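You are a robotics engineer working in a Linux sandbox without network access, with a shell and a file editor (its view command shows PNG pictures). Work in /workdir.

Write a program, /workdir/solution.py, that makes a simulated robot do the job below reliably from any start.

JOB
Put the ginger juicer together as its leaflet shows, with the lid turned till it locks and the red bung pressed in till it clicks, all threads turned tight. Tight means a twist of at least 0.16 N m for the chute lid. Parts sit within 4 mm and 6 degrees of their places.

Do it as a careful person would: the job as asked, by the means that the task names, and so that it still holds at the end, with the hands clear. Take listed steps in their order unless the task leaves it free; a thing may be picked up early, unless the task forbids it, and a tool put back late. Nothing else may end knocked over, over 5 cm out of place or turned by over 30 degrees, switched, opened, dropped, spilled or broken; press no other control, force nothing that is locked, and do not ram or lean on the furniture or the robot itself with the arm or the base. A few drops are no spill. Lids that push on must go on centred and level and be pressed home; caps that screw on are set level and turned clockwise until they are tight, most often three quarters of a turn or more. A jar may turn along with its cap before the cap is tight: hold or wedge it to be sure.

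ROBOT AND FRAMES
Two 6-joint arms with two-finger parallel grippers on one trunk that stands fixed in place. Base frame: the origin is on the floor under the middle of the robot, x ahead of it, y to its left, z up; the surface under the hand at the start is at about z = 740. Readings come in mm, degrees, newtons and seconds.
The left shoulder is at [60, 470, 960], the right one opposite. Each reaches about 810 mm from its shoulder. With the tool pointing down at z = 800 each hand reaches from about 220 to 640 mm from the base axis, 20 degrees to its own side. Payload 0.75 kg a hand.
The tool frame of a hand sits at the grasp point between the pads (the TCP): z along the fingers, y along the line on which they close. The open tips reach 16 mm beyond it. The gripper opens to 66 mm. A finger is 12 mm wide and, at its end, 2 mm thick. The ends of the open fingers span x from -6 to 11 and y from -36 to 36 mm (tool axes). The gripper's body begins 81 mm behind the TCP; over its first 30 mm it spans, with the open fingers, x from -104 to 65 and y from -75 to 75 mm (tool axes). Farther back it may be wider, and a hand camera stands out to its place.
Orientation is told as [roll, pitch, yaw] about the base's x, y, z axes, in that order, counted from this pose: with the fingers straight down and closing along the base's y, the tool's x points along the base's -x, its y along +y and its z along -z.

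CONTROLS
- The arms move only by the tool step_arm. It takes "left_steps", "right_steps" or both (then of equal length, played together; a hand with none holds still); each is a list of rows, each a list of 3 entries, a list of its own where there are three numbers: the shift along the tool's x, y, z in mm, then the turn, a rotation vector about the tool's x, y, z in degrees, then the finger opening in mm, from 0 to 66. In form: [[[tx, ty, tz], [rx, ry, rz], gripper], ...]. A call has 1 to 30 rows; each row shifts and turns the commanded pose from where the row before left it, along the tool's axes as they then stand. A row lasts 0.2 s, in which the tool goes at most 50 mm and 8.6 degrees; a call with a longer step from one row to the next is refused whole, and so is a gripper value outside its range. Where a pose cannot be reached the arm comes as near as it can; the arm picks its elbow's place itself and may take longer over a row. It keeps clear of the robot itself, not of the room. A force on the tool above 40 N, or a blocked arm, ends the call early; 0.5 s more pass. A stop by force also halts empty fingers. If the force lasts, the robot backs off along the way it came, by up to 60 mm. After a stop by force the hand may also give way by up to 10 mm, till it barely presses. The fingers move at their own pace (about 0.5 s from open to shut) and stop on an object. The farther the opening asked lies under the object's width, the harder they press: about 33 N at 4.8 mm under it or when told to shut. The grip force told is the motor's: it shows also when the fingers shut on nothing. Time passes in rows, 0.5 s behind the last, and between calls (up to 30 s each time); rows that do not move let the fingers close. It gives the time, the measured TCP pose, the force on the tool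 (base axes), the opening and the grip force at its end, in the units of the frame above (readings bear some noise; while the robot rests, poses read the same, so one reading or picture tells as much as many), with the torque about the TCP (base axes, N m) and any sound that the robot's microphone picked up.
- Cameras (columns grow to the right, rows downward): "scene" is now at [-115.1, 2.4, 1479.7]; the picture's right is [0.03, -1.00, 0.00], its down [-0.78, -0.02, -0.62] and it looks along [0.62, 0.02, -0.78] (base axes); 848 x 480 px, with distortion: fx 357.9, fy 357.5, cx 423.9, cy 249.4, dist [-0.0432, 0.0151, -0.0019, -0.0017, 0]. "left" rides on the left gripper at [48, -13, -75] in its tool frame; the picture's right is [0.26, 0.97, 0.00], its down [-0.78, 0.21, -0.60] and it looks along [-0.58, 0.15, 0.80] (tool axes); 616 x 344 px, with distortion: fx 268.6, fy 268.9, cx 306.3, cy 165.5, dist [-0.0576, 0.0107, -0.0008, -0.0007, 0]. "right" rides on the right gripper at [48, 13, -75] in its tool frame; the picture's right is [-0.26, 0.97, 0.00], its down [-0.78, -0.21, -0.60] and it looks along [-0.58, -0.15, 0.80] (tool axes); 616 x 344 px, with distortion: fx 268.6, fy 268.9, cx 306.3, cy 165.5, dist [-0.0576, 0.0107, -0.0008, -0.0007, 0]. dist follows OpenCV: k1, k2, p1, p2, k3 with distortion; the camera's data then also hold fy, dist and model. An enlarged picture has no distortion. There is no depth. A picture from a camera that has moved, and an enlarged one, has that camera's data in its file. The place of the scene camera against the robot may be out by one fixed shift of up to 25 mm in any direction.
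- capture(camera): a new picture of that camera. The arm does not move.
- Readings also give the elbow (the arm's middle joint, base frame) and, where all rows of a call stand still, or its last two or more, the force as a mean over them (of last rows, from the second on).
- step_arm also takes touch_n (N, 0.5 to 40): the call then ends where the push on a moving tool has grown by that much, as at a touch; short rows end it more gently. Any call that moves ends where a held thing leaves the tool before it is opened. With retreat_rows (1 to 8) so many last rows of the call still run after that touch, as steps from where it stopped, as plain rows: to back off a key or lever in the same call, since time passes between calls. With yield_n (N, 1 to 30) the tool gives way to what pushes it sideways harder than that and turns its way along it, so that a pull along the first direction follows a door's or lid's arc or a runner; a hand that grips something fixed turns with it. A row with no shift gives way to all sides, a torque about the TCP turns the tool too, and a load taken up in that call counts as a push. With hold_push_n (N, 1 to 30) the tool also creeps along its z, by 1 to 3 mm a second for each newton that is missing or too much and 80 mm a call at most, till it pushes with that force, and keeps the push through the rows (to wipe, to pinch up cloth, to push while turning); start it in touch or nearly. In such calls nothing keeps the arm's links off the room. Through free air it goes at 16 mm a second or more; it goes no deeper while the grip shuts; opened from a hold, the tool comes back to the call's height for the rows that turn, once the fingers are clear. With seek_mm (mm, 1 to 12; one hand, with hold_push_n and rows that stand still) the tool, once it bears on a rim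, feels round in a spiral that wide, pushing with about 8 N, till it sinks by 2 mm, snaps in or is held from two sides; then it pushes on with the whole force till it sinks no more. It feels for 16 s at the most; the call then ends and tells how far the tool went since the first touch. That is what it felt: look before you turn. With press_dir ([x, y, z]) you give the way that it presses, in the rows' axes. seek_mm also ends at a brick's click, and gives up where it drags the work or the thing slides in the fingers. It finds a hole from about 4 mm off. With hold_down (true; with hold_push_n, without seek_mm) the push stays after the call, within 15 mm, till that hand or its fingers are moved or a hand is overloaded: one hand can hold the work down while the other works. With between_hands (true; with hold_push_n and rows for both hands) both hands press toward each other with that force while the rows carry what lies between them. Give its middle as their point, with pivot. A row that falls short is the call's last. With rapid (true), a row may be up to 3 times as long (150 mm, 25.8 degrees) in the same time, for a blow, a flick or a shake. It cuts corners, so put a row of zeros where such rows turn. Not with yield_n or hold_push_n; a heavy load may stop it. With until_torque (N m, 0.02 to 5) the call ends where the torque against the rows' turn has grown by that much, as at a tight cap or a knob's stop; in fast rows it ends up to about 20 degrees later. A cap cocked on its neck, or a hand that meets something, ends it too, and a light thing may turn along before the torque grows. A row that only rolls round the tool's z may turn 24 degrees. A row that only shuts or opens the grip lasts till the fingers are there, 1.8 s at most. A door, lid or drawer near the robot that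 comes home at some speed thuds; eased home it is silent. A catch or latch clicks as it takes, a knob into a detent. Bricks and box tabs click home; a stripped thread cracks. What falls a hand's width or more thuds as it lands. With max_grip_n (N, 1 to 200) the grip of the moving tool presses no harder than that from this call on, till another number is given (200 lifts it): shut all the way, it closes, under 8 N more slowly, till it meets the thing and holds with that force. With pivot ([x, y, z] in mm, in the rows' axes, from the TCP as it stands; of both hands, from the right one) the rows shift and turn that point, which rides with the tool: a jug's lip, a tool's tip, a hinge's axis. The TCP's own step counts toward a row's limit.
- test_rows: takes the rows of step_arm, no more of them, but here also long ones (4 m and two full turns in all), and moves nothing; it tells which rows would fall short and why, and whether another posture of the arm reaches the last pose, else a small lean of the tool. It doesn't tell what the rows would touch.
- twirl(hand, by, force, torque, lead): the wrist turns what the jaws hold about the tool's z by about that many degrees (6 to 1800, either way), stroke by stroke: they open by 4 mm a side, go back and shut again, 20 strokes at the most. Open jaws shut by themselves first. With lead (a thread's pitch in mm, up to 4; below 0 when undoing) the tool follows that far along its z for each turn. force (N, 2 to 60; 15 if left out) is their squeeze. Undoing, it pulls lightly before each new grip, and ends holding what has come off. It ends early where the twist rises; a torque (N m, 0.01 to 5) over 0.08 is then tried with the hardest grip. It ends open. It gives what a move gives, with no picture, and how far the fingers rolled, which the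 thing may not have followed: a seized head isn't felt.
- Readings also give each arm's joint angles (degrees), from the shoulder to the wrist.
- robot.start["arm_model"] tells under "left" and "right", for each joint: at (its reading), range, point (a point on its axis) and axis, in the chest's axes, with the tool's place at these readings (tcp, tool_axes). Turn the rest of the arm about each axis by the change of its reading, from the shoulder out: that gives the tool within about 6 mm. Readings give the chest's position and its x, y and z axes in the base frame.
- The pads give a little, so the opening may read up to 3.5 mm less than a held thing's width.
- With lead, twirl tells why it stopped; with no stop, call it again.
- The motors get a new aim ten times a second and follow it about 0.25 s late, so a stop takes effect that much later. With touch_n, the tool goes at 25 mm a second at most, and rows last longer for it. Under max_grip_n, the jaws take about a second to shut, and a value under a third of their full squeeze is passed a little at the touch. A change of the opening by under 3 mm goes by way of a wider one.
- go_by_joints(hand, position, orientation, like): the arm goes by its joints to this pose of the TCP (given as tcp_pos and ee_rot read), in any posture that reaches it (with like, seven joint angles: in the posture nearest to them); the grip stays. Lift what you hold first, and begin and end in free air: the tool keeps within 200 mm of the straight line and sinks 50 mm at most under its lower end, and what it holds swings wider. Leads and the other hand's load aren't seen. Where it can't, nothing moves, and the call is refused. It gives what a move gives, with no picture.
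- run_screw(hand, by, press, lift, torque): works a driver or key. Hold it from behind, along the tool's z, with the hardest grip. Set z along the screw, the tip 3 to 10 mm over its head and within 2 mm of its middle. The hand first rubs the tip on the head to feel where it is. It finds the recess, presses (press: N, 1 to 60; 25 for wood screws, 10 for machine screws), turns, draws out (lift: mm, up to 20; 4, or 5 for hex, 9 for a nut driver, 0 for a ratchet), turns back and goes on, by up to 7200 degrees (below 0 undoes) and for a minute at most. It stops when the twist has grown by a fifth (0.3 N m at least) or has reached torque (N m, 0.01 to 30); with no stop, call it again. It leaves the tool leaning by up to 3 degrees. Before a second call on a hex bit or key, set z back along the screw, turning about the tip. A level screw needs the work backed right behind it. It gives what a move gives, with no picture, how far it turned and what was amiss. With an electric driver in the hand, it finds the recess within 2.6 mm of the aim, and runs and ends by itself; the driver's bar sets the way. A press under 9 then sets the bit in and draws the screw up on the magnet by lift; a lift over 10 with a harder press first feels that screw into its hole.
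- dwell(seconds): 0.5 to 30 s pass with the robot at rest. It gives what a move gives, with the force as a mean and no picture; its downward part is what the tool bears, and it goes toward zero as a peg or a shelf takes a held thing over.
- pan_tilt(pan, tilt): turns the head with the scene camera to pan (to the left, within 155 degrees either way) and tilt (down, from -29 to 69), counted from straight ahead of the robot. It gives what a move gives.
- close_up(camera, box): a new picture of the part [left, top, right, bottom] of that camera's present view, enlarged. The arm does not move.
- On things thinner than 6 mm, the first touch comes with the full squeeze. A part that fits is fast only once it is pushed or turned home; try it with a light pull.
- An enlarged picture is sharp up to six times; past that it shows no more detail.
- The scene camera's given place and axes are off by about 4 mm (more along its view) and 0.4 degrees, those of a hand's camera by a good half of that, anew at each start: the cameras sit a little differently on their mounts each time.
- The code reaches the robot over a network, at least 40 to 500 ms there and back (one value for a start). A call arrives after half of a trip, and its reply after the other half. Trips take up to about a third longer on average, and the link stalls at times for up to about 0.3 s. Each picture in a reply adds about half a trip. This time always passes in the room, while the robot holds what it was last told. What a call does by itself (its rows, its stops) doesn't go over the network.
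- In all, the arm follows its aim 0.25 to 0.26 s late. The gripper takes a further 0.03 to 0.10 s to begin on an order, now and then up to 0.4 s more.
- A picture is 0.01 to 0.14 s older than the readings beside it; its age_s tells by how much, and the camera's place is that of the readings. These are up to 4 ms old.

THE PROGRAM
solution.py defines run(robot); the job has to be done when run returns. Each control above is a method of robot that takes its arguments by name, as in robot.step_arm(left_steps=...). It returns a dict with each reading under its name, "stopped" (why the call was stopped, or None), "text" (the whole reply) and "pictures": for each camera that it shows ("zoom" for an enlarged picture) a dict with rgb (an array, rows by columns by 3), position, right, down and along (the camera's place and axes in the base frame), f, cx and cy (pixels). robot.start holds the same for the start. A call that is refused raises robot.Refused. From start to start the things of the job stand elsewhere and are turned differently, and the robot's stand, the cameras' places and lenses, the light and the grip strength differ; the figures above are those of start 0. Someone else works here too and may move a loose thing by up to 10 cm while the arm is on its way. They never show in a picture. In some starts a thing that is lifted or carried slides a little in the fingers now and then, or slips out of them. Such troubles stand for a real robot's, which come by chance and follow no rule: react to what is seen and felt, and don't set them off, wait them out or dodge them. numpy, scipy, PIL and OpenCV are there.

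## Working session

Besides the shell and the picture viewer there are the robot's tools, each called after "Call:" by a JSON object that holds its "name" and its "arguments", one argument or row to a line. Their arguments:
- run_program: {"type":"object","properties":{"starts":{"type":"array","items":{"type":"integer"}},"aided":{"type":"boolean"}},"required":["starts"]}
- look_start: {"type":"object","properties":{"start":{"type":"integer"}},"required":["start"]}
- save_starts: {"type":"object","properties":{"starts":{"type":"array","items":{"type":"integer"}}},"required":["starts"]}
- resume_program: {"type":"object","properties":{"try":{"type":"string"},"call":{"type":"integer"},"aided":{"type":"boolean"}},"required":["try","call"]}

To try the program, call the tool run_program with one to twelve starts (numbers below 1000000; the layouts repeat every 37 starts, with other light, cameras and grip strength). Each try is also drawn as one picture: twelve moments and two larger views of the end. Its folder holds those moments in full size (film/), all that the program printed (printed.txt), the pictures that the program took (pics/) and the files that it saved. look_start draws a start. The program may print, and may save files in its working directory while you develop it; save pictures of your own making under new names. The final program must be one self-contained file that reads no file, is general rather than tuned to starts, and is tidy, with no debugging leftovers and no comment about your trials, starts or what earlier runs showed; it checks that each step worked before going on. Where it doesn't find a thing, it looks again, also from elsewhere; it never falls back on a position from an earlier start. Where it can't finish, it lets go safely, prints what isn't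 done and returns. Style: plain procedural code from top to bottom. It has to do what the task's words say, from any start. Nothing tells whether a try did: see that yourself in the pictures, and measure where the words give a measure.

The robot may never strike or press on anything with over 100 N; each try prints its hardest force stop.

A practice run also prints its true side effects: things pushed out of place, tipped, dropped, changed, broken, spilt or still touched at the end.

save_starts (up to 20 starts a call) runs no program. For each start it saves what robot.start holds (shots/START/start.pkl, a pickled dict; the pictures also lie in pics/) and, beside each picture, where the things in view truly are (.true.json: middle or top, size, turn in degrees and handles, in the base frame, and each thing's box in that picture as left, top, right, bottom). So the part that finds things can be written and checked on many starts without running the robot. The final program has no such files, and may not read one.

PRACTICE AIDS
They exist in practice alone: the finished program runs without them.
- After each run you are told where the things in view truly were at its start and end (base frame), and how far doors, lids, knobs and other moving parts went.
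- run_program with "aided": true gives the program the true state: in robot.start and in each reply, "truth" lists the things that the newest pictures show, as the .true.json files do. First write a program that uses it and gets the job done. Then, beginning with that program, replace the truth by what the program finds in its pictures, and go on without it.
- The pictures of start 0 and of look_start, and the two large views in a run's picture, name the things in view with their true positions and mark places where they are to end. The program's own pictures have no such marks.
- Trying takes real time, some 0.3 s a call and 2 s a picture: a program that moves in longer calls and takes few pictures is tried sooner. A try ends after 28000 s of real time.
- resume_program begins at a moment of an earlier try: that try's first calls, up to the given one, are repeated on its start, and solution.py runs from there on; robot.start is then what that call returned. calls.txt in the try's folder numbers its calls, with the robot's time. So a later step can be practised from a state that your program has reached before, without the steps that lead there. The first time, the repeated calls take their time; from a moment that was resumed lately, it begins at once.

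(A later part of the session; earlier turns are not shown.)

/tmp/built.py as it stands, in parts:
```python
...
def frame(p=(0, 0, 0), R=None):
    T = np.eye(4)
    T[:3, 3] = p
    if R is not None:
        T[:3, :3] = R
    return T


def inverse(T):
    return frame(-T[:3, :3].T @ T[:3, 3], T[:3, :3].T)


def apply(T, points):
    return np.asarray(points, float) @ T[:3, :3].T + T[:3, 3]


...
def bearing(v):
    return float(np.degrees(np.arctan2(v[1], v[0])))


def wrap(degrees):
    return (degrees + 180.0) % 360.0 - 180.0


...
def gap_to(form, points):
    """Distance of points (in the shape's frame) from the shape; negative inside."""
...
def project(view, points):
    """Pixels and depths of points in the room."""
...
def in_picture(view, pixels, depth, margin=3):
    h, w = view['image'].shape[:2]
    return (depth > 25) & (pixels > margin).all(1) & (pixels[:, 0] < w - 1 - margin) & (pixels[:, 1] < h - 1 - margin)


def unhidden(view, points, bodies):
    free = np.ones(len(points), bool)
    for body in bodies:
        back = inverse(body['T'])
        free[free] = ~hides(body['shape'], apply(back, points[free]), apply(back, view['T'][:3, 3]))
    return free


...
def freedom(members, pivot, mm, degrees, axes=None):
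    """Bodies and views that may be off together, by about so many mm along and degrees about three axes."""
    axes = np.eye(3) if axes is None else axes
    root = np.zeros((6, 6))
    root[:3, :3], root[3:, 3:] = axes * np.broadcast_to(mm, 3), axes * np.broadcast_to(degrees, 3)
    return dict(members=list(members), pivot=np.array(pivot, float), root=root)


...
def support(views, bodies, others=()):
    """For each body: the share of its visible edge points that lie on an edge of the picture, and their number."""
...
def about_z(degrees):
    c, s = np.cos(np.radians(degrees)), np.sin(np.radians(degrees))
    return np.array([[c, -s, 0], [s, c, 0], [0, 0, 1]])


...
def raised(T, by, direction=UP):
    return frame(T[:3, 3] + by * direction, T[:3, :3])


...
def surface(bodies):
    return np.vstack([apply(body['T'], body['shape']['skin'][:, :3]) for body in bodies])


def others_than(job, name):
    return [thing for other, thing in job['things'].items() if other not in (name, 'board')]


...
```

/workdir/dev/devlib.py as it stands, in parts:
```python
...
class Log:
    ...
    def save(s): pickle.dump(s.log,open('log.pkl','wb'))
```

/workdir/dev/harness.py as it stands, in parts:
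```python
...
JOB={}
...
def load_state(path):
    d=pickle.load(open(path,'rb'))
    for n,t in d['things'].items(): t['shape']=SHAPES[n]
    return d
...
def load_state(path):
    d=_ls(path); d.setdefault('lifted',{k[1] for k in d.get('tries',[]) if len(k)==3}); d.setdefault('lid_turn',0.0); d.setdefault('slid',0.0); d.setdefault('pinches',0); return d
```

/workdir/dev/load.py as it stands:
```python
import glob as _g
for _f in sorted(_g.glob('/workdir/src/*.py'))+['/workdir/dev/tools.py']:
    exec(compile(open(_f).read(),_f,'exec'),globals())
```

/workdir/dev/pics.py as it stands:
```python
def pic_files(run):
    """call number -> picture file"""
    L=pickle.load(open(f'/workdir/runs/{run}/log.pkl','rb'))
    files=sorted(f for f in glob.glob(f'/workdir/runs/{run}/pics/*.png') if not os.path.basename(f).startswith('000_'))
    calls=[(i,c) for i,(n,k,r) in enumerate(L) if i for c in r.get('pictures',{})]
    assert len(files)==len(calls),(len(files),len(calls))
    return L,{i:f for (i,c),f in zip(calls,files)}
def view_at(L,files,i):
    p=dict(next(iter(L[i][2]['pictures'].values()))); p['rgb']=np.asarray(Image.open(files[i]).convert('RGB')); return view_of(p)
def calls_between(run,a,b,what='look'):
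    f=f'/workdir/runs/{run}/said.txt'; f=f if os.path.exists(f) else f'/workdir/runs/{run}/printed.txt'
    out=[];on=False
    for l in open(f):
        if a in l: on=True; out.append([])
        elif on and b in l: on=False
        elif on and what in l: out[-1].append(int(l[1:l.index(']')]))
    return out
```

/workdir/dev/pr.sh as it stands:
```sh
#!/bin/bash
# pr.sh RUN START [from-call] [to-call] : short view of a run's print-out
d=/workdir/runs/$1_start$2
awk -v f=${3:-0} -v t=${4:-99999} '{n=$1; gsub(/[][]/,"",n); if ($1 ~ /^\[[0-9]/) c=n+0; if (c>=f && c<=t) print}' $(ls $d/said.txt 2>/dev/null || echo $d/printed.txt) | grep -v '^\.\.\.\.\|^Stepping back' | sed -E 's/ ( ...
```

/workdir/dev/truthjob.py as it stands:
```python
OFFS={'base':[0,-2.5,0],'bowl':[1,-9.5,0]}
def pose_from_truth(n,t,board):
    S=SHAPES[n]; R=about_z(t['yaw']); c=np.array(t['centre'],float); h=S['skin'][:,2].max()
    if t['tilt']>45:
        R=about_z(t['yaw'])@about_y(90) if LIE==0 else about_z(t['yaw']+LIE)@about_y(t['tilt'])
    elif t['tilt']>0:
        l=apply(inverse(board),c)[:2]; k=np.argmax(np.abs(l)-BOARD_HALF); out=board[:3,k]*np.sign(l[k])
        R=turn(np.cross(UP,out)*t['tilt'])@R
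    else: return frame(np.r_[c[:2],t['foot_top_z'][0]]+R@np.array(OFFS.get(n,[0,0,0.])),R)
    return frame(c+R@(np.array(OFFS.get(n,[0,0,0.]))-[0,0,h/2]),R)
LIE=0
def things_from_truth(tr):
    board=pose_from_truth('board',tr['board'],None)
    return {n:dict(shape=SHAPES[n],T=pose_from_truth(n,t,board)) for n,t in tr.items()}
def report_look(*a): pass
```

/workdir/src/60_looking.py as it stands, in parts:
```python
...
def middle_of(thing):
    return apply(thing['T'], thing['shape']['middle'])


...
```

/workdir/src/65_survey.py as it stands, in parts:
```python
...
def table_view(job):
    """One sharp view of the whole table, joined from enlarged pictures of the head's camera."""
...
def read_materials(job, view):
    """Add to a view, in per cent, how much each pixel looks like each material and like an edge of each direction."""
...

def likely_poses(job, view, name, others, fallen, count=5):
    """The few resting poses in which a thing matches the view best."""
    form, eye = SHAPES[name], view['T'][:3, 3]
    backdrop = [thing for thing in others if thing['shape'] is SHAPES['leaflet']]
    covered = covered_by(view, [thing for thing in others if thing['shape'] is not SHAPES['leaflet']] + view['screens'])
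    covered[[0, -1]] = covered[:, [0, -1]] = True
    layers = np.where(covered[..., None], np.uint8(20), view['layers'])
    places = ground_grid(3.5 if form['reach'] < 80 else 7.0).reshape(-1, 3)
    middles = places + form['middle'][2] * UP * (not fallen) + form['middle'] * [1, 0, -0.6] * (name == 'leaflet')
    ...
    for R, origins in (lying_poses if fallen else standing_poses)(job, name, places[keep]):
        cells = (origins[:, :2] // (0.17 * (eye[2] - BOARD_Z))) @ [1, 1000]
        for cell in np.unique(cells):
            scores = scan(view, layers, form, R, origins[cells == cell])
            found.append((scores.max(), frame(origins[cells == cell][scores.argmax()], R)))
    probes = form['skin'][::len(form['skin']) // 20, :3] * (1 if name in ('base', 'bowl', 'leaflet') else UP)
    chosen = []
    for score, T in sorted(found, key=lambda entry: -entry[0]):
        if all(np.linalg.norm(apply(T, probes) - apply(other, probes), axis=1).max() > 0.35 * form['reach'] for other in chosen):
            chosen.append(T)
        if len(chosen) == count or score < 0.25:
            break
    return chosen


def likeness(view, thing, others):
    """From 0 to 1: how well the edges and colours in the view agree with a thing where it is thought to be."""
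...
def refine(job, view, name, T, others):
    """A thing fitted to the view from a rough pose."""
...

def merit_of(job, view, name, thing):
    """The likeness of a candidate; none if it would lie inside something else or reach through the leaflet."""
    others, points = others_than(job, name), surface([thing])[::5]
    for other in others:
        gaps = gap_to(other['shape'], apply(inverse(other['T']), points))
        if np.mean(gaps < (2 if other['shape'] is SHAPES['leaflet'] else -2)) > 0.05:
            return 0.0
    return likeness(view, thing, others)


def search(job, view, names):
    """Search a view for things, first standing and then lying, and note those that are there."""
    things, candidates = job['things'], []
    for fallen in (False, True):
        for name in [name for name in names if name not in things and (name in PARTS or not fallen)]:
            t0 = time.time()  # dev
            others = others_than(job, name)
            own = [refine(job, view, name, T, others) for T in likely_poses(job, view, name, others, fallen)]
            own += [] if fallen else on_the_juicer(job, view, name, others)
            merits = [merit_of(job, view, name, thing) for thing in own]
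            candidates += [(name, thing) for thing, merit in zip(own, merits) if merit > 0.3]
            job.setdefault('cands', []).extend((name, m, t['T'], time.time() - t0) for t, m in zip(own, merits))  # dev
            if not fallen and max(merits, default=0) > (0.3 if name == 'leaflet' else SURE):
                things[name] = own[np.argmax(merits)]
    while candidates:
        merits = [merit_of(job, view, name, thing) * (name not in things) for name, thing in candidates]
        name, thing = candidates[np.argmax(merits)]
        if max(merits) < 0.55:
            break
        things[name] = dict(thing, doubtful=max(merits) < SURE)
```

View /tmp/m.png

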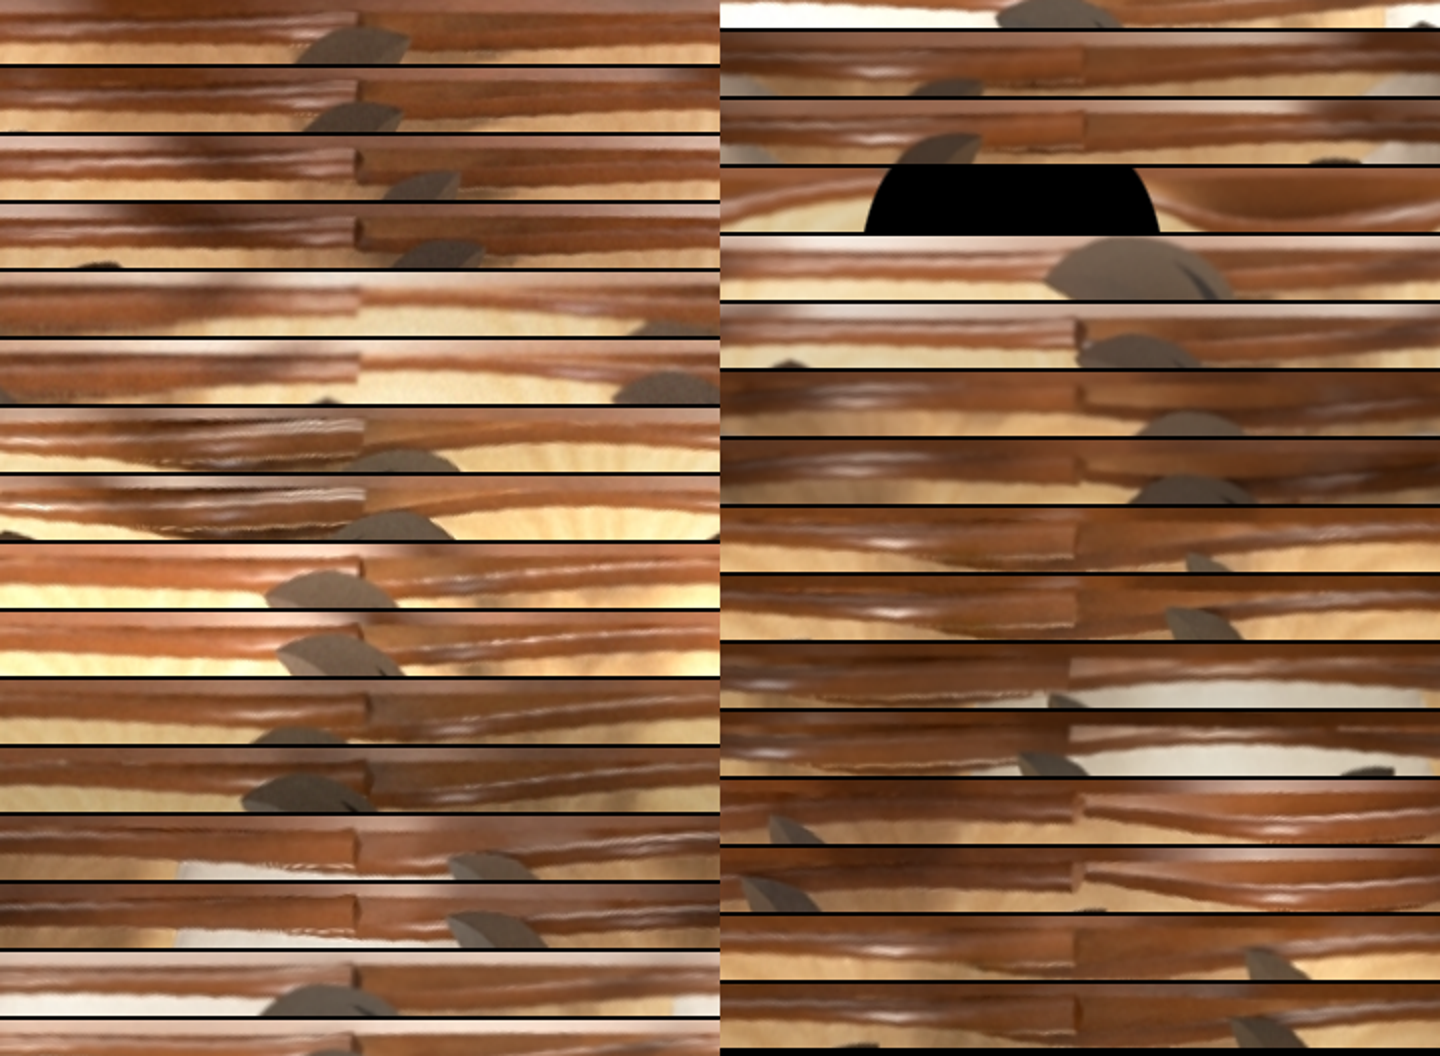

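```bash
cd /workdir; export OMP_NUM_THREADS=1; cat > /tmp/aug2.py <<'E'
exec(open('/workdir/dev/harness.py').read())
def thread_end(view, T):
    angles, radii = np.radians(np.arange(0, 360, 1.5)), np.arange(16.5, 21.6, 0.5)
    ring = apply(T, np.stack(np.broadcast_arrays(radii[:, None] * np.cos(angles), radii[:, None] * np.sin(angles), 38.0), -1).reshape(-1, 3))
    pixels, depth = project(view, ring)
    free = (in_picture(view, pixels, depth) & unhidden(view, ring, view['screens']+[dict(shape=SHAPES['auger'],T=raised(T,-2.5,T[:3,2]))])).reshape(len(radii), -1)
    colour = np.log(cv2.remap(view['image'], pixels.reshape(len(radii), -1, 2).astype(np.float32), None, cv2.INTER_LINEAR) + 20)
    steps = np.linalg.norm(np.roll(colour, 1, 1) - np.roll(colour, -1, 1), axis=2)
    steps = np.sqrt(steps * (np.roll(free, 3, 1) & np.roll(free, -3, 1))).mean(0)**2
    k=steps.argmax(); far=np.abs(wrap(np.degrees(angles-angles[k])))>10
    return np.degrees(angles[k]), steps[k], steps[far].max(), free.mean()
rng=np.random.default_rng(0)
for run,i,v,T in pickle.load(open('/tmp/aug.pkl','rb')):
    res=[]
    for spin in (0,100,200):
        th=dict(shape=SHAPES['auger'],T=T@frame(R=about_z(spin)))
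        if spin: fit([v],[th],[freedom([th],T[:3,3],[1.5,1.5,0.5],[1,1,0.01])],guesses=50)
        a,s,s2,f=thread_end(v,th['T']); res.append(f"{wrap(a+spin):5.0f} {s:.2f}/{s2:.2f}")
    print(run,i,' | '.join(res),round(f,2))
E
python /tmp/aug2.py; bash dev/pr.sh 037 14 95 165 | grep -v 'nudge' | cut -c1-130 | head -40; bash dev/pr.sh 037 27 8 75 | grep -v 'nudge' | cut -c1-170 | head -40
```

```text
037_start1 311   -36 0.14/0.12 |   -36 0.14/0.11 |   -37 0.13/0.12 0.86
037_start1 313   -34 0.14/0.12 |   -35 0.16/0.11 |   -37 0.14/0.11 0.91
037_start1 328    -3 0.80/0.15 |    -4 0.83/0.16 |    -4 0.82/0.14 0.94
037_start1 330    -3 0.97/0.12 |    -4 0.98/0.13 |    -4 0.98/0.12 0.93
037_start4 272    -2 0.23/0.13 |    -2 0.24/0.13 |     0 0.22/0.12 0.99
037_start4 274    -2 0.36/0.12 |    -2 0.35/0.11 |     0 0.33/0.12 0.92
037_start6 303     2 0.21/0.16 |     1 0.21/0.13 |     0 0.21/0.14 0.96
037_start6 305     2 0.15/0.15 |  -160 0.16/0.16 |     4 0.14/0.14 0.94
037_start11 224    62 0.12/0.12 |    82 0.12/0.10 |    62 0.12/0.11 0.86
037_start11 226   123 0.12/0.11 |   122 0.12/0.11 |    54 0.11/0.11 0.84
037_start12 289     6 0.36/0.12 |     6 0.38/0.11 |     5 0.39/0.11 0.97
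037_start12 291     6 0.17/0.11 |     6 0.17/0.12 |     5 0.17/0.12 0.88
037_start14 307    -2 0.46/0.15 |    -0 0.49/0.18 |    -1 0.54/0.15 0.94
037_start14 309    -2 0.50/0.14 |    -0 0.57/0.14 |    -1 0.60/0.14 0.89
037_start15 250    -4 0.10/0.09 |   158 0.09/0.08 |    -4 0.11/0.09 0.91
037_start15 252   176 0.09/0.09 |   146 0.09/0.09 |   176 0.10/0.09 0.92
037_start27 362     0 0.15/0.09 |     1 0.14/0.09 |     0 0.15/0.09 0.98
037_start27 364     0 0.17/0.12 |     1 0.19/0.11 |     0 0.21/0.11 0.93
037_start28 319  -152 0.13/0.12 |  -152 0.13/0.12 |  -154 0.14/0.13 0.58
037_start28 335  -160 0.09/0.09 |  -178 0.10/0.09 |  -175 0.09/0.09 0.74
037_start28 337    -3 0.44/0.11 |    -4 0.49/0.13 |    -4 0.45/0.11 0.91
037_start28 402     2 0.26/0.12 |     4 0.27/0.12 |     4 0.26/0.12 0.95
037_start28 404     3 0.20/0.16 |     4 0.21/0.16 |     5 0.20/0.16 0.93
037_start30 223    -3 0.31/0.12 |    -4 0.34/0.12 |    -4 0.31/0.12 0.99
037_start30 225    -2 0.27/0.13 |    -2 0.28/0.14 |    -2 0.28/0.13 0.93
034_start13 345    -6 0.37/0.10 |    -5 0.36/0.11 |    -6 0.36/0.11 0.99
034_start13 347    -6 0.36/0.12 |    -6 0.34/0.13 |    -4 0.30/0.13 0.96
032_start0 297     2 0.30/0.11 |     2 0.31/0.12 |    -4 0.32/0.10 0.96
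032_start0 299    -4 0.49/0.13 |    -4 0.43/0.12 |    -6 0.47/0.13 0.93
032_start30 226    -4 0.40/0.15 |    -4 0.39/0.14 |    -4 0.45/0.12 0.96
032_start30 228    -3 0.65/0.16 |    -4 0.69/0.16 |    -4 0.66/0.16 0.94
[95] look l all=0.88/2165 shift [17.6 0.6 -5. -3.3 1.4 -0.2] bowl: e [1.9 -1. -0.3] tilt 0.0/0 foot 752.0
[97] look l bowl=0.21/368 all=0.57/778 shift [5.2 -1.1 3. -2.1 0.7 0.5] bowl: e [68.2 -7. -0.3] tilt 0.0/0 foot 752.0
[97] refit bowl [(-93, 0.29, ([560.9, 230.1, 748.7]), 23.9)]
[97] TROUBLE the bowl is not where it was ['taken']
[107] juicer [0.86]
[107] SURVEY missing ['bowl'] fix [-20.64 -2.16] lid:e4 cage:e3 auger:e3
[107] STEP move_part ['bowl'] 60
[110] look l all=0.89/1053 shift [0.5 0.3 0.1 -0.2 0.1 0.1] 
[110] SURVEY missing ['bowl'] fix [-20.64 -2.16] lid:e4 cage:e3 auger:e3
[112] look l all=0.85/728 shift [1.5 0.1 0.2 -0.2 0. 0.] 
[112] SURVEY missing ['bowl'] fix [-20.64 -2.16] lid:e4 cage:e3 auger:e3
[116] look r juice=0.57/35 all=0.83/896 shift [0.1 0.5 -0.9 0.2 0. 0.] 
[116] SURVEY missing ['bowl'] fix [-20.64 -2.16] lid:e4 cage:e3 auger:e3
[118] look r all=0.81/502 shift [0.2 -0. 0.6 -0.1 -0.1 -0.1] 
[118] SURVEY missing ['bowl'] fix [-20.64 -2.16] lid:e4 cage:e3 auger:e3
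[122] look l all=0.82/319 shift [-0.7 -0.7 0.5 -0.1 0. -0.1] 
[122] SURVEY missing ['bowl'] fix [-20.64 -2.16] lid:e4 cage:e3 auger:e3
[125] look r board=0.53/41 all=0.81/676 shift [-1.4 -0.8 -1.3 0.1 -0.1 0.1] 
[125] SURVEY missing ['bowl'] fix [-20.64 -2.16] lid:e4 cage:e3 auger:e3
[125] TROUBLE the bowl is nowhere to be seen ['taken']
[134] juicer [0.86]
[134] SURVEY missing ['bowl'] fix [-20.64 -2.16] lid:e4 cage:e3 auger:e3
[134] STEP move_part ['bowl'] 82
[137] look l all=0.88/1248 shift [0.1 -0.1 -0.2 -0. 0. 0.2] 
[137] SURVEY missing ['bowl'] fix [-20.64 -2.16] lid:e4 cage:e3 auger:e3
[139] look l all=0.88/752 shift [-0.1 0.1 -0.5 -0. 0. -0.1] 
[139] SURVEY missing ['bowl'] fix [-20.64 -2.16] lid:e4 cage:e3 auger:e3
[142] look r juice=0.65/35 all=0.84/905 shift [0.1 0.4 -0.6 0.1 -0. -0.] 
[142] SURVEY missing ['bowl'] fix [-20.64 -2.16] lid:e4 cage:e3 auger:e3
[144] look r all=0.83/483 shift [0.3 0.3 0.4 -0.1 -0. -0.] 
[144] SURVEY missing ['bowl'] fix [-20.64 -2.16] lid:e4 cage:e3 auger:e3
[148] look l all=0.82/391 shift [-0.4 -0.5 0.4 -0.1 -0. -0.1] 
[148] SURVEY missing ['bowl'] fix [-20.64 -2.16] lid:e4 cage:e3 auger:e3
[151] look r board=0.59/41 all=0.81/675 shift [-0.9 -0.5 -1. 0.1 -0.1 0.1] 
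[151] SURVEY missing ['bowl'] fix [-20.64 -2.16] lid:e4 cage:e3 auger:e3
[151] TROUBLE the bowl is nowhere to be seen ['taken']
[160] juicer [0.87]
[160] SURVEY missing ['bowl'] fix [-20.64 -2.16] lid:e4 cage:e3 auger:e3
[160] STEP move_part ['bowl'] 104
[163] look l all=0.86/1367 shift [0.1 0.1 -0. -0. -0. 0.2] 
[8] SURVEY missing [] fix [0.93 -9.03] 
[8] STEP fetch ['juice cup'] 24
[8] STEP move_part ['juice cup'] 35
[8] PLAN juice cup right (0, 24, 56.8, -1) tilt -123 cost 10.5 relay [358. -149. 780.] 0.0
[11] look r all=0.84/1917 shift [0.9 7.4 -0.3 1.4 0.6 -1.8] juice cup: e [-0.2 0.8 0.9] tilt 88.8/90 foot 734.0
[15] look r all=0.89/935 shift [-1. 2.2 -0.1 -0.5 0.5 -0.4] juice cup: e [0.3 1. 0.4] tilt 89.6/90 foot 734.0
[15] refit juice cup [(82, 0.82, ([640.4, -182.4, 768.1]), 89.6), (47, 0.73, ([712.1, -165.3, 768.5]), 90.3)]
[16] look r all=0.83/108 shift [-0.1 0. 0.1 0. 0. -0.] juice cup: e [0.5 1. 0.5] tilt 89.6/90 foot 734.0
[19] look r base=0.61/26 all=0.79/157 shift [0.1 0. -0.3 -0.1 0.1 -0.] juice cup: e [0.4 1. 0.5] tilt 89.7/90 foot 734.0
[23] take miss [-1.19 0.21 -1.28]
[24] width 54.6
[26] look r base=0.68/21 all=0.75/27 shift [0.1 0.3 0.2 -0. -0.1 0.2] juice cup: e [0.1 0.4 1.1] tilt 90.6/91 foot 757.0
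[29] look r all=0.81/379 shift [-1.3 -1.7 -0.5 -0.5 0.2 0.1] juice cup: e [0. -0.1 0.8] tilt 90.5/91 foot 764.0
[30] hover miss [-0.44 0.33 0.31]
[31] look r all=0.83/364 shift [0.5 -0.2 -0.1 0.2 0.1 0.] juice cup: e [-0.2 -0.3 0.6] tilt 89.9/90 foot 753.0
[32] hover miss [-0.19 -0.44 -0.12]
[34] look r strai=0.63/187 all=0.71/353 shift [-0.2 0.2 -0.2 0. 0. 0.1] juice cup: e [0.1 -0.3 0.3] tilt 89.9/90 foot 746.0
[34] seat miss juice cup [-0.02 -0.03 -0.06]
[38] look r board=0.50/40 bowl=0.65/48 all=0.86/1575 shift [-0.1 0.2 -0.1 0. -0. 0.] juice cup: e [-0.3 0.3 -0.1] tilt 89.8/90 foot 746.0
[38] refit juice cup [(105, 0.84, ([357.8, -148.8, 779.7]), 89.7), (85, 0.85, ([357.8, -148.8, 779.7]), 89.7)]
[38] STEP move_part ['juice cup'] 63
[38] PLAN juice cup right (26.9, 67, 3.0, 1) tilt 44 cost 6.6 
[42] look r all=0.86/652 shift [-0.7 -0.7 -0.7 -0.1 -0.4 0.3] juice cup: e [-0.4 -0.4 -0.4] tilt 90.1/90 foot 746.0
[42] refit juice cup [(62, 0.98, ([357.8, -149.5, 779.6]), 90.1), (29, 0.79, ([320.8, -86.3, 779.1]), 89.6)]
[43] look r all=0.87/514 shift [-0.1 -0.1 -0.1 -0. -0. 0.] juice cup: e [-0.5 -0.6 -0.4] tilt 90.2/90 foot 746.0
[45] look r all=0.87/532 shift [0.3 0.1 0.1 -0.1 0.1 0.] juice cup: e [-0.3 -0.6 -0.5] tilt 89.9/90 foot 746.0
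[47] take miss [0.83 0.67 1.1]
[48] width 0.0
[48] TROUBLE the juice cup is not between the fingers []
[56] juicer [0.9]
[56] SURVEY missing [] fix [0.93 -9.03] 
[56] STEP move_part ['juice cup'] 84
[56] PLAN juice cup right (0, 58, 56.8, 1) tilt 44 cost 7.5 relay [341. -130. 752.] 1.0
[60] look r all=0.90/1351 shift [-0.2 0.8 0.3 0.1 0.1 -0.1] juice cup: e [-0.6 0.1 -0.2] tilt 89.7/90 foot 742.0
[60] refit juice cup [(45, 0.97, ([378.3, -153.2, 780.7]), 89.7), (31, 0.89, ([307.4, -134.3, 780.8]), 90.0)]
[61] look r all=0.88/1048 shift [0. 0. -0. -0. 0. -0.] juice cup: e [-0.5 0.1 -0.1] tilt 89.8/90 foot 742.0
[63] look r bung=0.63/64 all=0.84/974 shift [0.3 0.2 0.4 0. 0.1 -0.] juice cup: e [-0.6 0.1 -0.1] tilt 89.7/90 foot 742.0
[65] take miss [-0.61 0.28 0.33]
[66] width 54.3
[68] look r board=0.62/48 bung=0.63/65 all=0.77/506 shift [-0.1 0.4 0.1 -0. 0.1 -0.1] juice cup: e [0.3 -0.4 -0.1] tilt 89.0/90 foot 770.0
```

```bash
cd /workdir; python -c "
from PIL import Image
d='/workdir/runs/037_start14/'
a=Image.open(d+'survey107.jpg').crop((300,50,1100,500)); b=Image.open(d+'survey110.jpg').resize((800,447)); c=Image.open(d+'survey112.jpg').resize((800,447)); e=Image.open(d+'survey163.jpg').resize((800,447))
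M=Image.new('RGB',(1600,900)); M.paste(a,(0,0)); M.paste(b,(800,0)); M.paste(c,(0,450)); M.paste(e,(800,450)); M.save('/tmp/m.png')"; bash dev/pr.sh 037 14 163 172 | grep -v 'nudge' | cut -c1-130
```

```text
[163] look l all=0.86/1367 shift [0.1 0.1 -0. -0. -0. 0.2] 
[163] SURVEY missing ['bowl'] fix [-20.64 -2.16] lid:e4 cage:e3 auger:e3
[165] look l all=0.88/781 shift [0.1 0.2 -0.5 -0. 0. -0.1] 
[165] SURVEY missing ['bowl'] fix [-20.64 -2.16] lid:e4 cage:e3 auger:e3
[168] look r base=0.69/159 juice=0.61/34 all=0.84/900 shift [0.3 0.3 -0.3 0.1 -0.1 -0.1] 
[168] SURVEY missing ['bowl'] fix [-20.64 -2.16] lid:e4 cage:e3 auger:e3
[170] look r base=0.69/110 all=0.84/535 shift [0.5 0.2 0.2 -0.1 -0. -0.1] 
[170] SURVEY missing ['bowl'] fix [-20.64 -2.16] lid:e4 cage:e3 auger:e3
```

View /tmp/m.png

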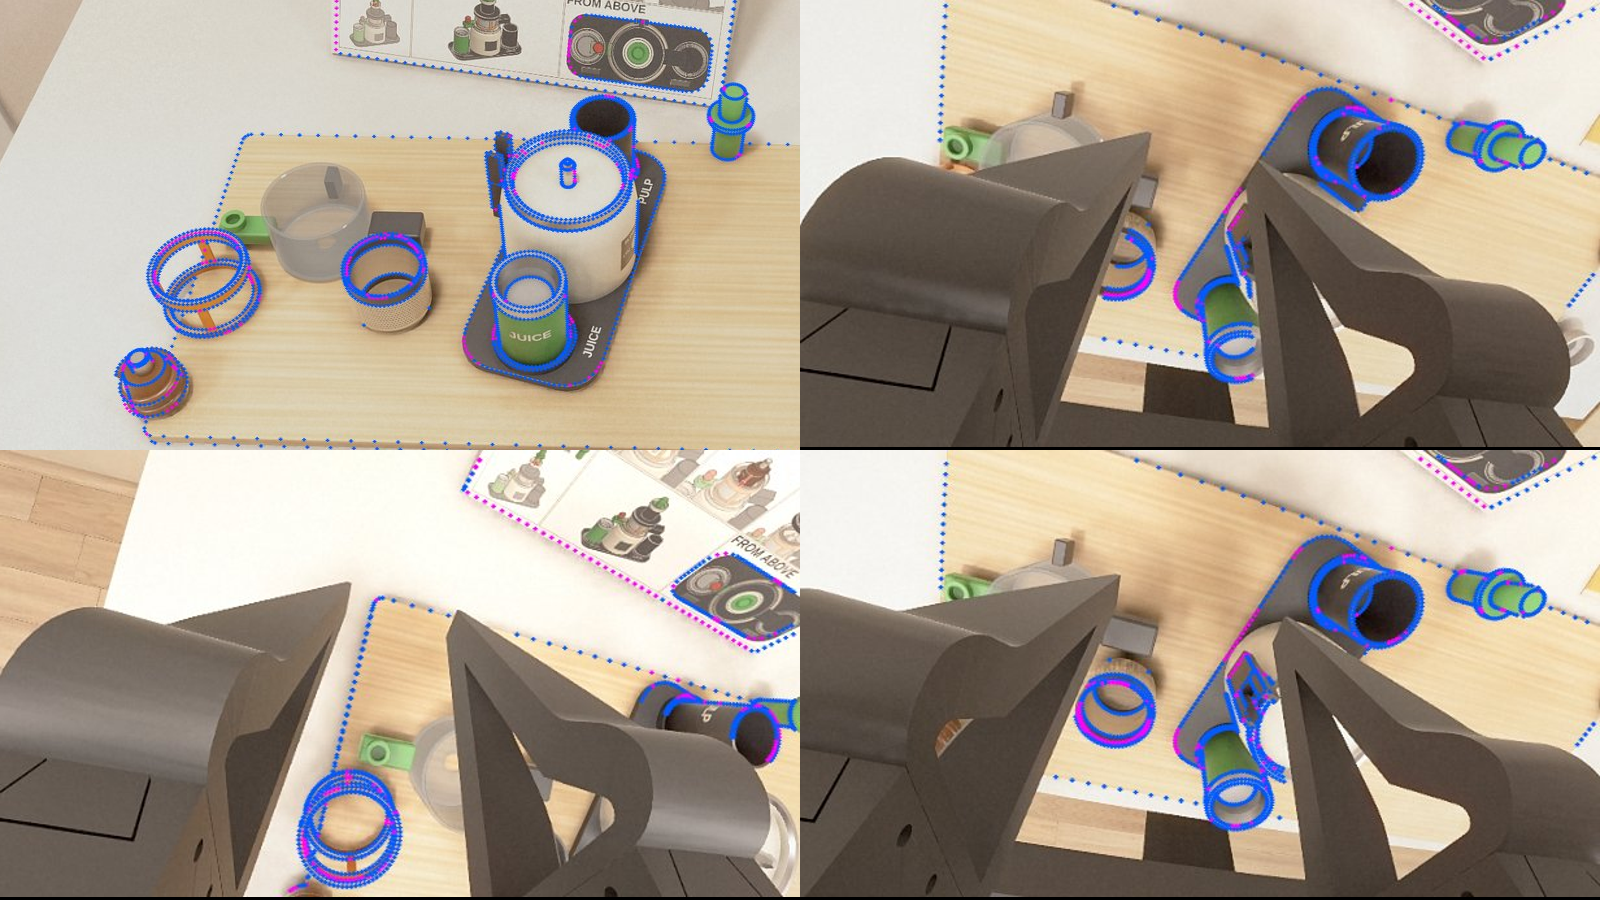

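```bash
cd /workdir; export OMP_NUM_THREADS=1; cat >> dev/pics.py <<'E'
class Replay:
    """serves the logged pictures from a call on"""
    def __init__(s,run,first): s.L,s.F=pic_files(run); s.i=first; s.log=s.L[:first]
    def _next(s,**k):
        while s.i not in s.F: s.i+=1
        c,p=next(iter(s.L[s.i][2]['pictures'].items())); p=dict(p,rgb=np.asarray(Image.open(s.F[s.i]).convert('RGB'))); s.i+=1; s.log=s.L[:s.i]
        return dict(pictures={c:p})
    capture=close_up=_next
def survey_view(run,call,state=None):
    """the table view of the survey that ended at this call, with the state saved there"""
    job=load_state(f'/workdir/runs/{run}/state{state or call:03d}.pkl'); r=Replay(run,call); i=call
    while r.L[i-1][0]=='close_up' and abs(np.subtract(*r.L[i-1][1]['box'][2::-2])-848/3)<1: i-=1
    r.i=i; job['robot']=r; v=table_view(job); JOB.update(job); read_materials(job,v); return job,v
E
cat > /tmp/t.py <<'E'
exec(open('/workdir/dev/harness.py').read()); exec(open('/workdir/dev/pics.py').read())
job,v=survey_view('037_start14',107); name='bowl'
others=others_than(job,name)
for T in likely_poses(job,v,name,others,False):
    th=refine(job,v,name,T,others)
    print(T[:3,3].round(),round(bearing(T[:3,0])),th['T'][:3,3].round(),round(bearing(th['T'][:3,0])),np.round([merit_of(job,v,name,th),likeness(v,th,others)],2),support([v],[th],others))
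print([t for t in job['robot'].L[107][2]['truth'] if 'bowl' in t['name']])
E
python /tmp/t.py
```

```text
[701. -16. 740.] -72 [700. -19. 740.] -74 [0.   0.19] [(0.512998674926909, 350)]
[659. -65. 751.] 49 [655. -66. 751.] 45 [0.   0.19] [(0.41385184454067614, 427)]
[666. -16. 740.] -48 [673. -13. 740.] -36 [0.   0.16] [(0.3698357728996025, 363)]
[694. -23. 740.] -36 [692. -21. 740.] -29 [0.   0.34] [(0.5261198709249513, 315)]
[694. -65. 740.] 48 [697. -67. 740.] 49 [0.   0.14] [(0.39095787797505865, 265)]
[{'name': 'juicing bowl', 'centre': [470.0, 245.0, 783.0], 'size': [182.0, 108.0, 62.0], 'yaw': -91.0, 'tilt': 0, 'foot_top_z': [752.0, 814.0]}]
```

```bash
cd /workdir; export OMP_NUM_THREADS=1; python - <<'E'
p='/workdir/src/65_survey.py'; s=open(p).read()
old=s[s.index("def merit_of("):s.index("def search(")]
s=s.replace(old,'''def merit_of(job, view, name, thing):
    others = others_than(job, name)
    return likeness(view, thing, others) if has_room(thing, others, 2) else 0.0


''')
s=s.replace('''def likely_poses(job, view, name, others, fallen, count=5):''','''def has_room(thing, others, slack):
    """Whether a thing neither lies inside another nor reaches through the leaflet."""
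    points = surface([thing])[::5]
    near = [other for other in others
            if np.linalg.norm(middle_of(other) - middle_of(thing)) < other['shape']['reach'] + thing['shape']['reach']]
    return all(np.mean(gap_to(other['shape'], apply(inverse(other['T']), points))
                       < (2 if other['shape'] is SHAPES['leaflet'] else -slack)) <= 0.025 * slack for other in near)


def likely_poses(job, view, name, others, fallen, count=5):''')
s=s.replace('''        if all(np.linalg.norm(apply(T, probes) - apply(other, probes), axis=1).max() > 0.35 * form['reach'] for other in chosen):
            chosen.append(T)
''','''        apart = [np.linalg.norm(apply(T, probes) - apply(other, probes), axis=1).max() for other in chosen]
        if min(apart, default=np.inf) > 0.35 * form['reach'] and has_room(dict(shape=form, T=T), others, 3):
            chosen.append(T)
            job.setdefault('scores', []).append(round(score, 2))  # dev
''')
open(p,'w').write(s)
E
cat >> /tmp/t.py <<'E'
print(job['scores'])
for n in ('cage','strainer','leaflet'): print(n,job['things'][n]['T'][:3,3].round(),bearing(job['things'][n]['T'][:3,0]))
job['scores']=[]; C=likely_poses(job,v,name,others,False,40); print([(s,*T[:2,3].round().astype(int).tolist(),round(bearing(T[:3,0]))) for s,T in zip(job['scores'],C)])
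th=refine(job,v,name,frame([481,246,752],about_z(-91)),others); print(th['T'][:3,3],likeness(v,th,others),support([v],[th],others))
E
python /tmp/t.py | sed 's/np.float64//g; s/np.float32//g'
```

```text
[701. -16. 740.] -72 [700. -19. 740.] -74 [0.   0.19] [(0.512998674926909, 350)]
[666. -16. 740.] -48 [673. -13. 740.] -36 [0.   0.16] [(0.3698357728996025, 363)]
[694. -65. 740.] 48 [697. -67. 740.] 49 [0.   0.14] [(0.39095787797505865, 265)]
[659. -58. 747.] 60 [668. -61. 743.] 66 [0.  0.2] [(0.4137051114395054, 431)]
[659. -23. 751.] -37 [651. -24. 750.] -29 [0.2 0.2] [(0.4497931727017097, 377)]
[{'name': 'juicing bowl', 'centre': [470.0, 245.0, 783.0], 'size': [182.0, 108.0, 62.0], 'yaw': -91.0, 'tilt': 0, 'foot_top_z': [752.0, 814.0]}]
[(0.32), (0.3), (0.29), (0.29), (0.28)]
cage [421. 335. 752.] 8.30033456765799e-09
strainer [417. 178. 752.] 2.665810447980961e-09
leaflet [718.  81. 740.] -11.636234778907255
[((0.32), 701, -16, -72), ((0.3), 666, -16, -48), ((0.29), 694, -65, 48), ((0.29), 659, -58, 60), ((0.28), 659, -23, -37), ((0.28), 659, -9, -73), ((0.28), 659, -9, -96), ((0.27), 680, -58, -24), ((0.27), 673, 19, 132), ((0.27), 722, -9, 168), ((0.27), 652, -16, -168), ((0.27), 652, -65, 36), ((0.27), 659, -23, 168), ((0.26), 729, 26, -60), ((0.26), 659, 12, 144), ((0.26), 659, 12, -60), ((0.26), 687, -2, 12), ((0.26), 701, -16, 24), ((0.26), 708, -23, -120), ((0.26), 694, -72, 96), ((0.26), 652, -16, 0), ((0.25), 652, -72, -156), ((0.25), 687, -23, -12), ((0.25), 701, -16, -168), ((0.25), 708, -23, 156), ((0.25), 659, -65, 84)]
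[483.32 246.61 752.  ] 0.6792545930854119 [(0.7969303916346735, 607)]
```

```bash
cd /workdir; ls; ls src dev; wc -l src/*.py; cat solution.py | head -50
```

```text
dev
pics
runs
shots
solution.py
src
start0
dev:
__pycache__
build.sh
calib1.pkl
calib1.py
calib2.py
calib3.py
colour_stats.py
devlib.py
driver.py
early.py
err_model.py
finger_fit.py
gbj.py
hand_data.py
hand_fit.pkl
hand_fit.py
harness.py
jl.py
load.py
looks.py
margins.py
margins2.py
par.json
pics.py
plan_all.py
plan_fast.py
plan_lid.py
plan_pinch.py
pr.sh
pshapes.py
res.sh
servo1.py
servo2.py
servo3.py
shape_fit.py
show_raw.py
show_vs.py
showlog.py
st.py
test_survey.py
tools.py
truthjob.py

src:
10_geometry.py
20_shapes.py
30_fitting.py
40_arm.py
50_motion.py
55_routes.py
60_looking.py
65_survey.py
68_finding.py
70_planning.py
80_handling.py
82_fetching.py
85_fastening.py
90_main.py
   235 src/10_geometry.py
   123 src/20_shapes.py
   184 src/30_fitting.py
    60 src/40_arm.py
   185 src/50_motion.py
   134 src/55_routes.py
   131 src/60_looking.py
   288 src/65_survey.py
   152 src/68_finding.py
   160 src/70_planning.py
   280 src/80_handling.py
   104 src/82_fetching.py
   163 src/85_fastening.py
    97 src/90_main.py
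  2296 total
exec(open('/workdir/dev/harness.py').read())
dev_run=run
def run(robot): dev_run(robot)
```

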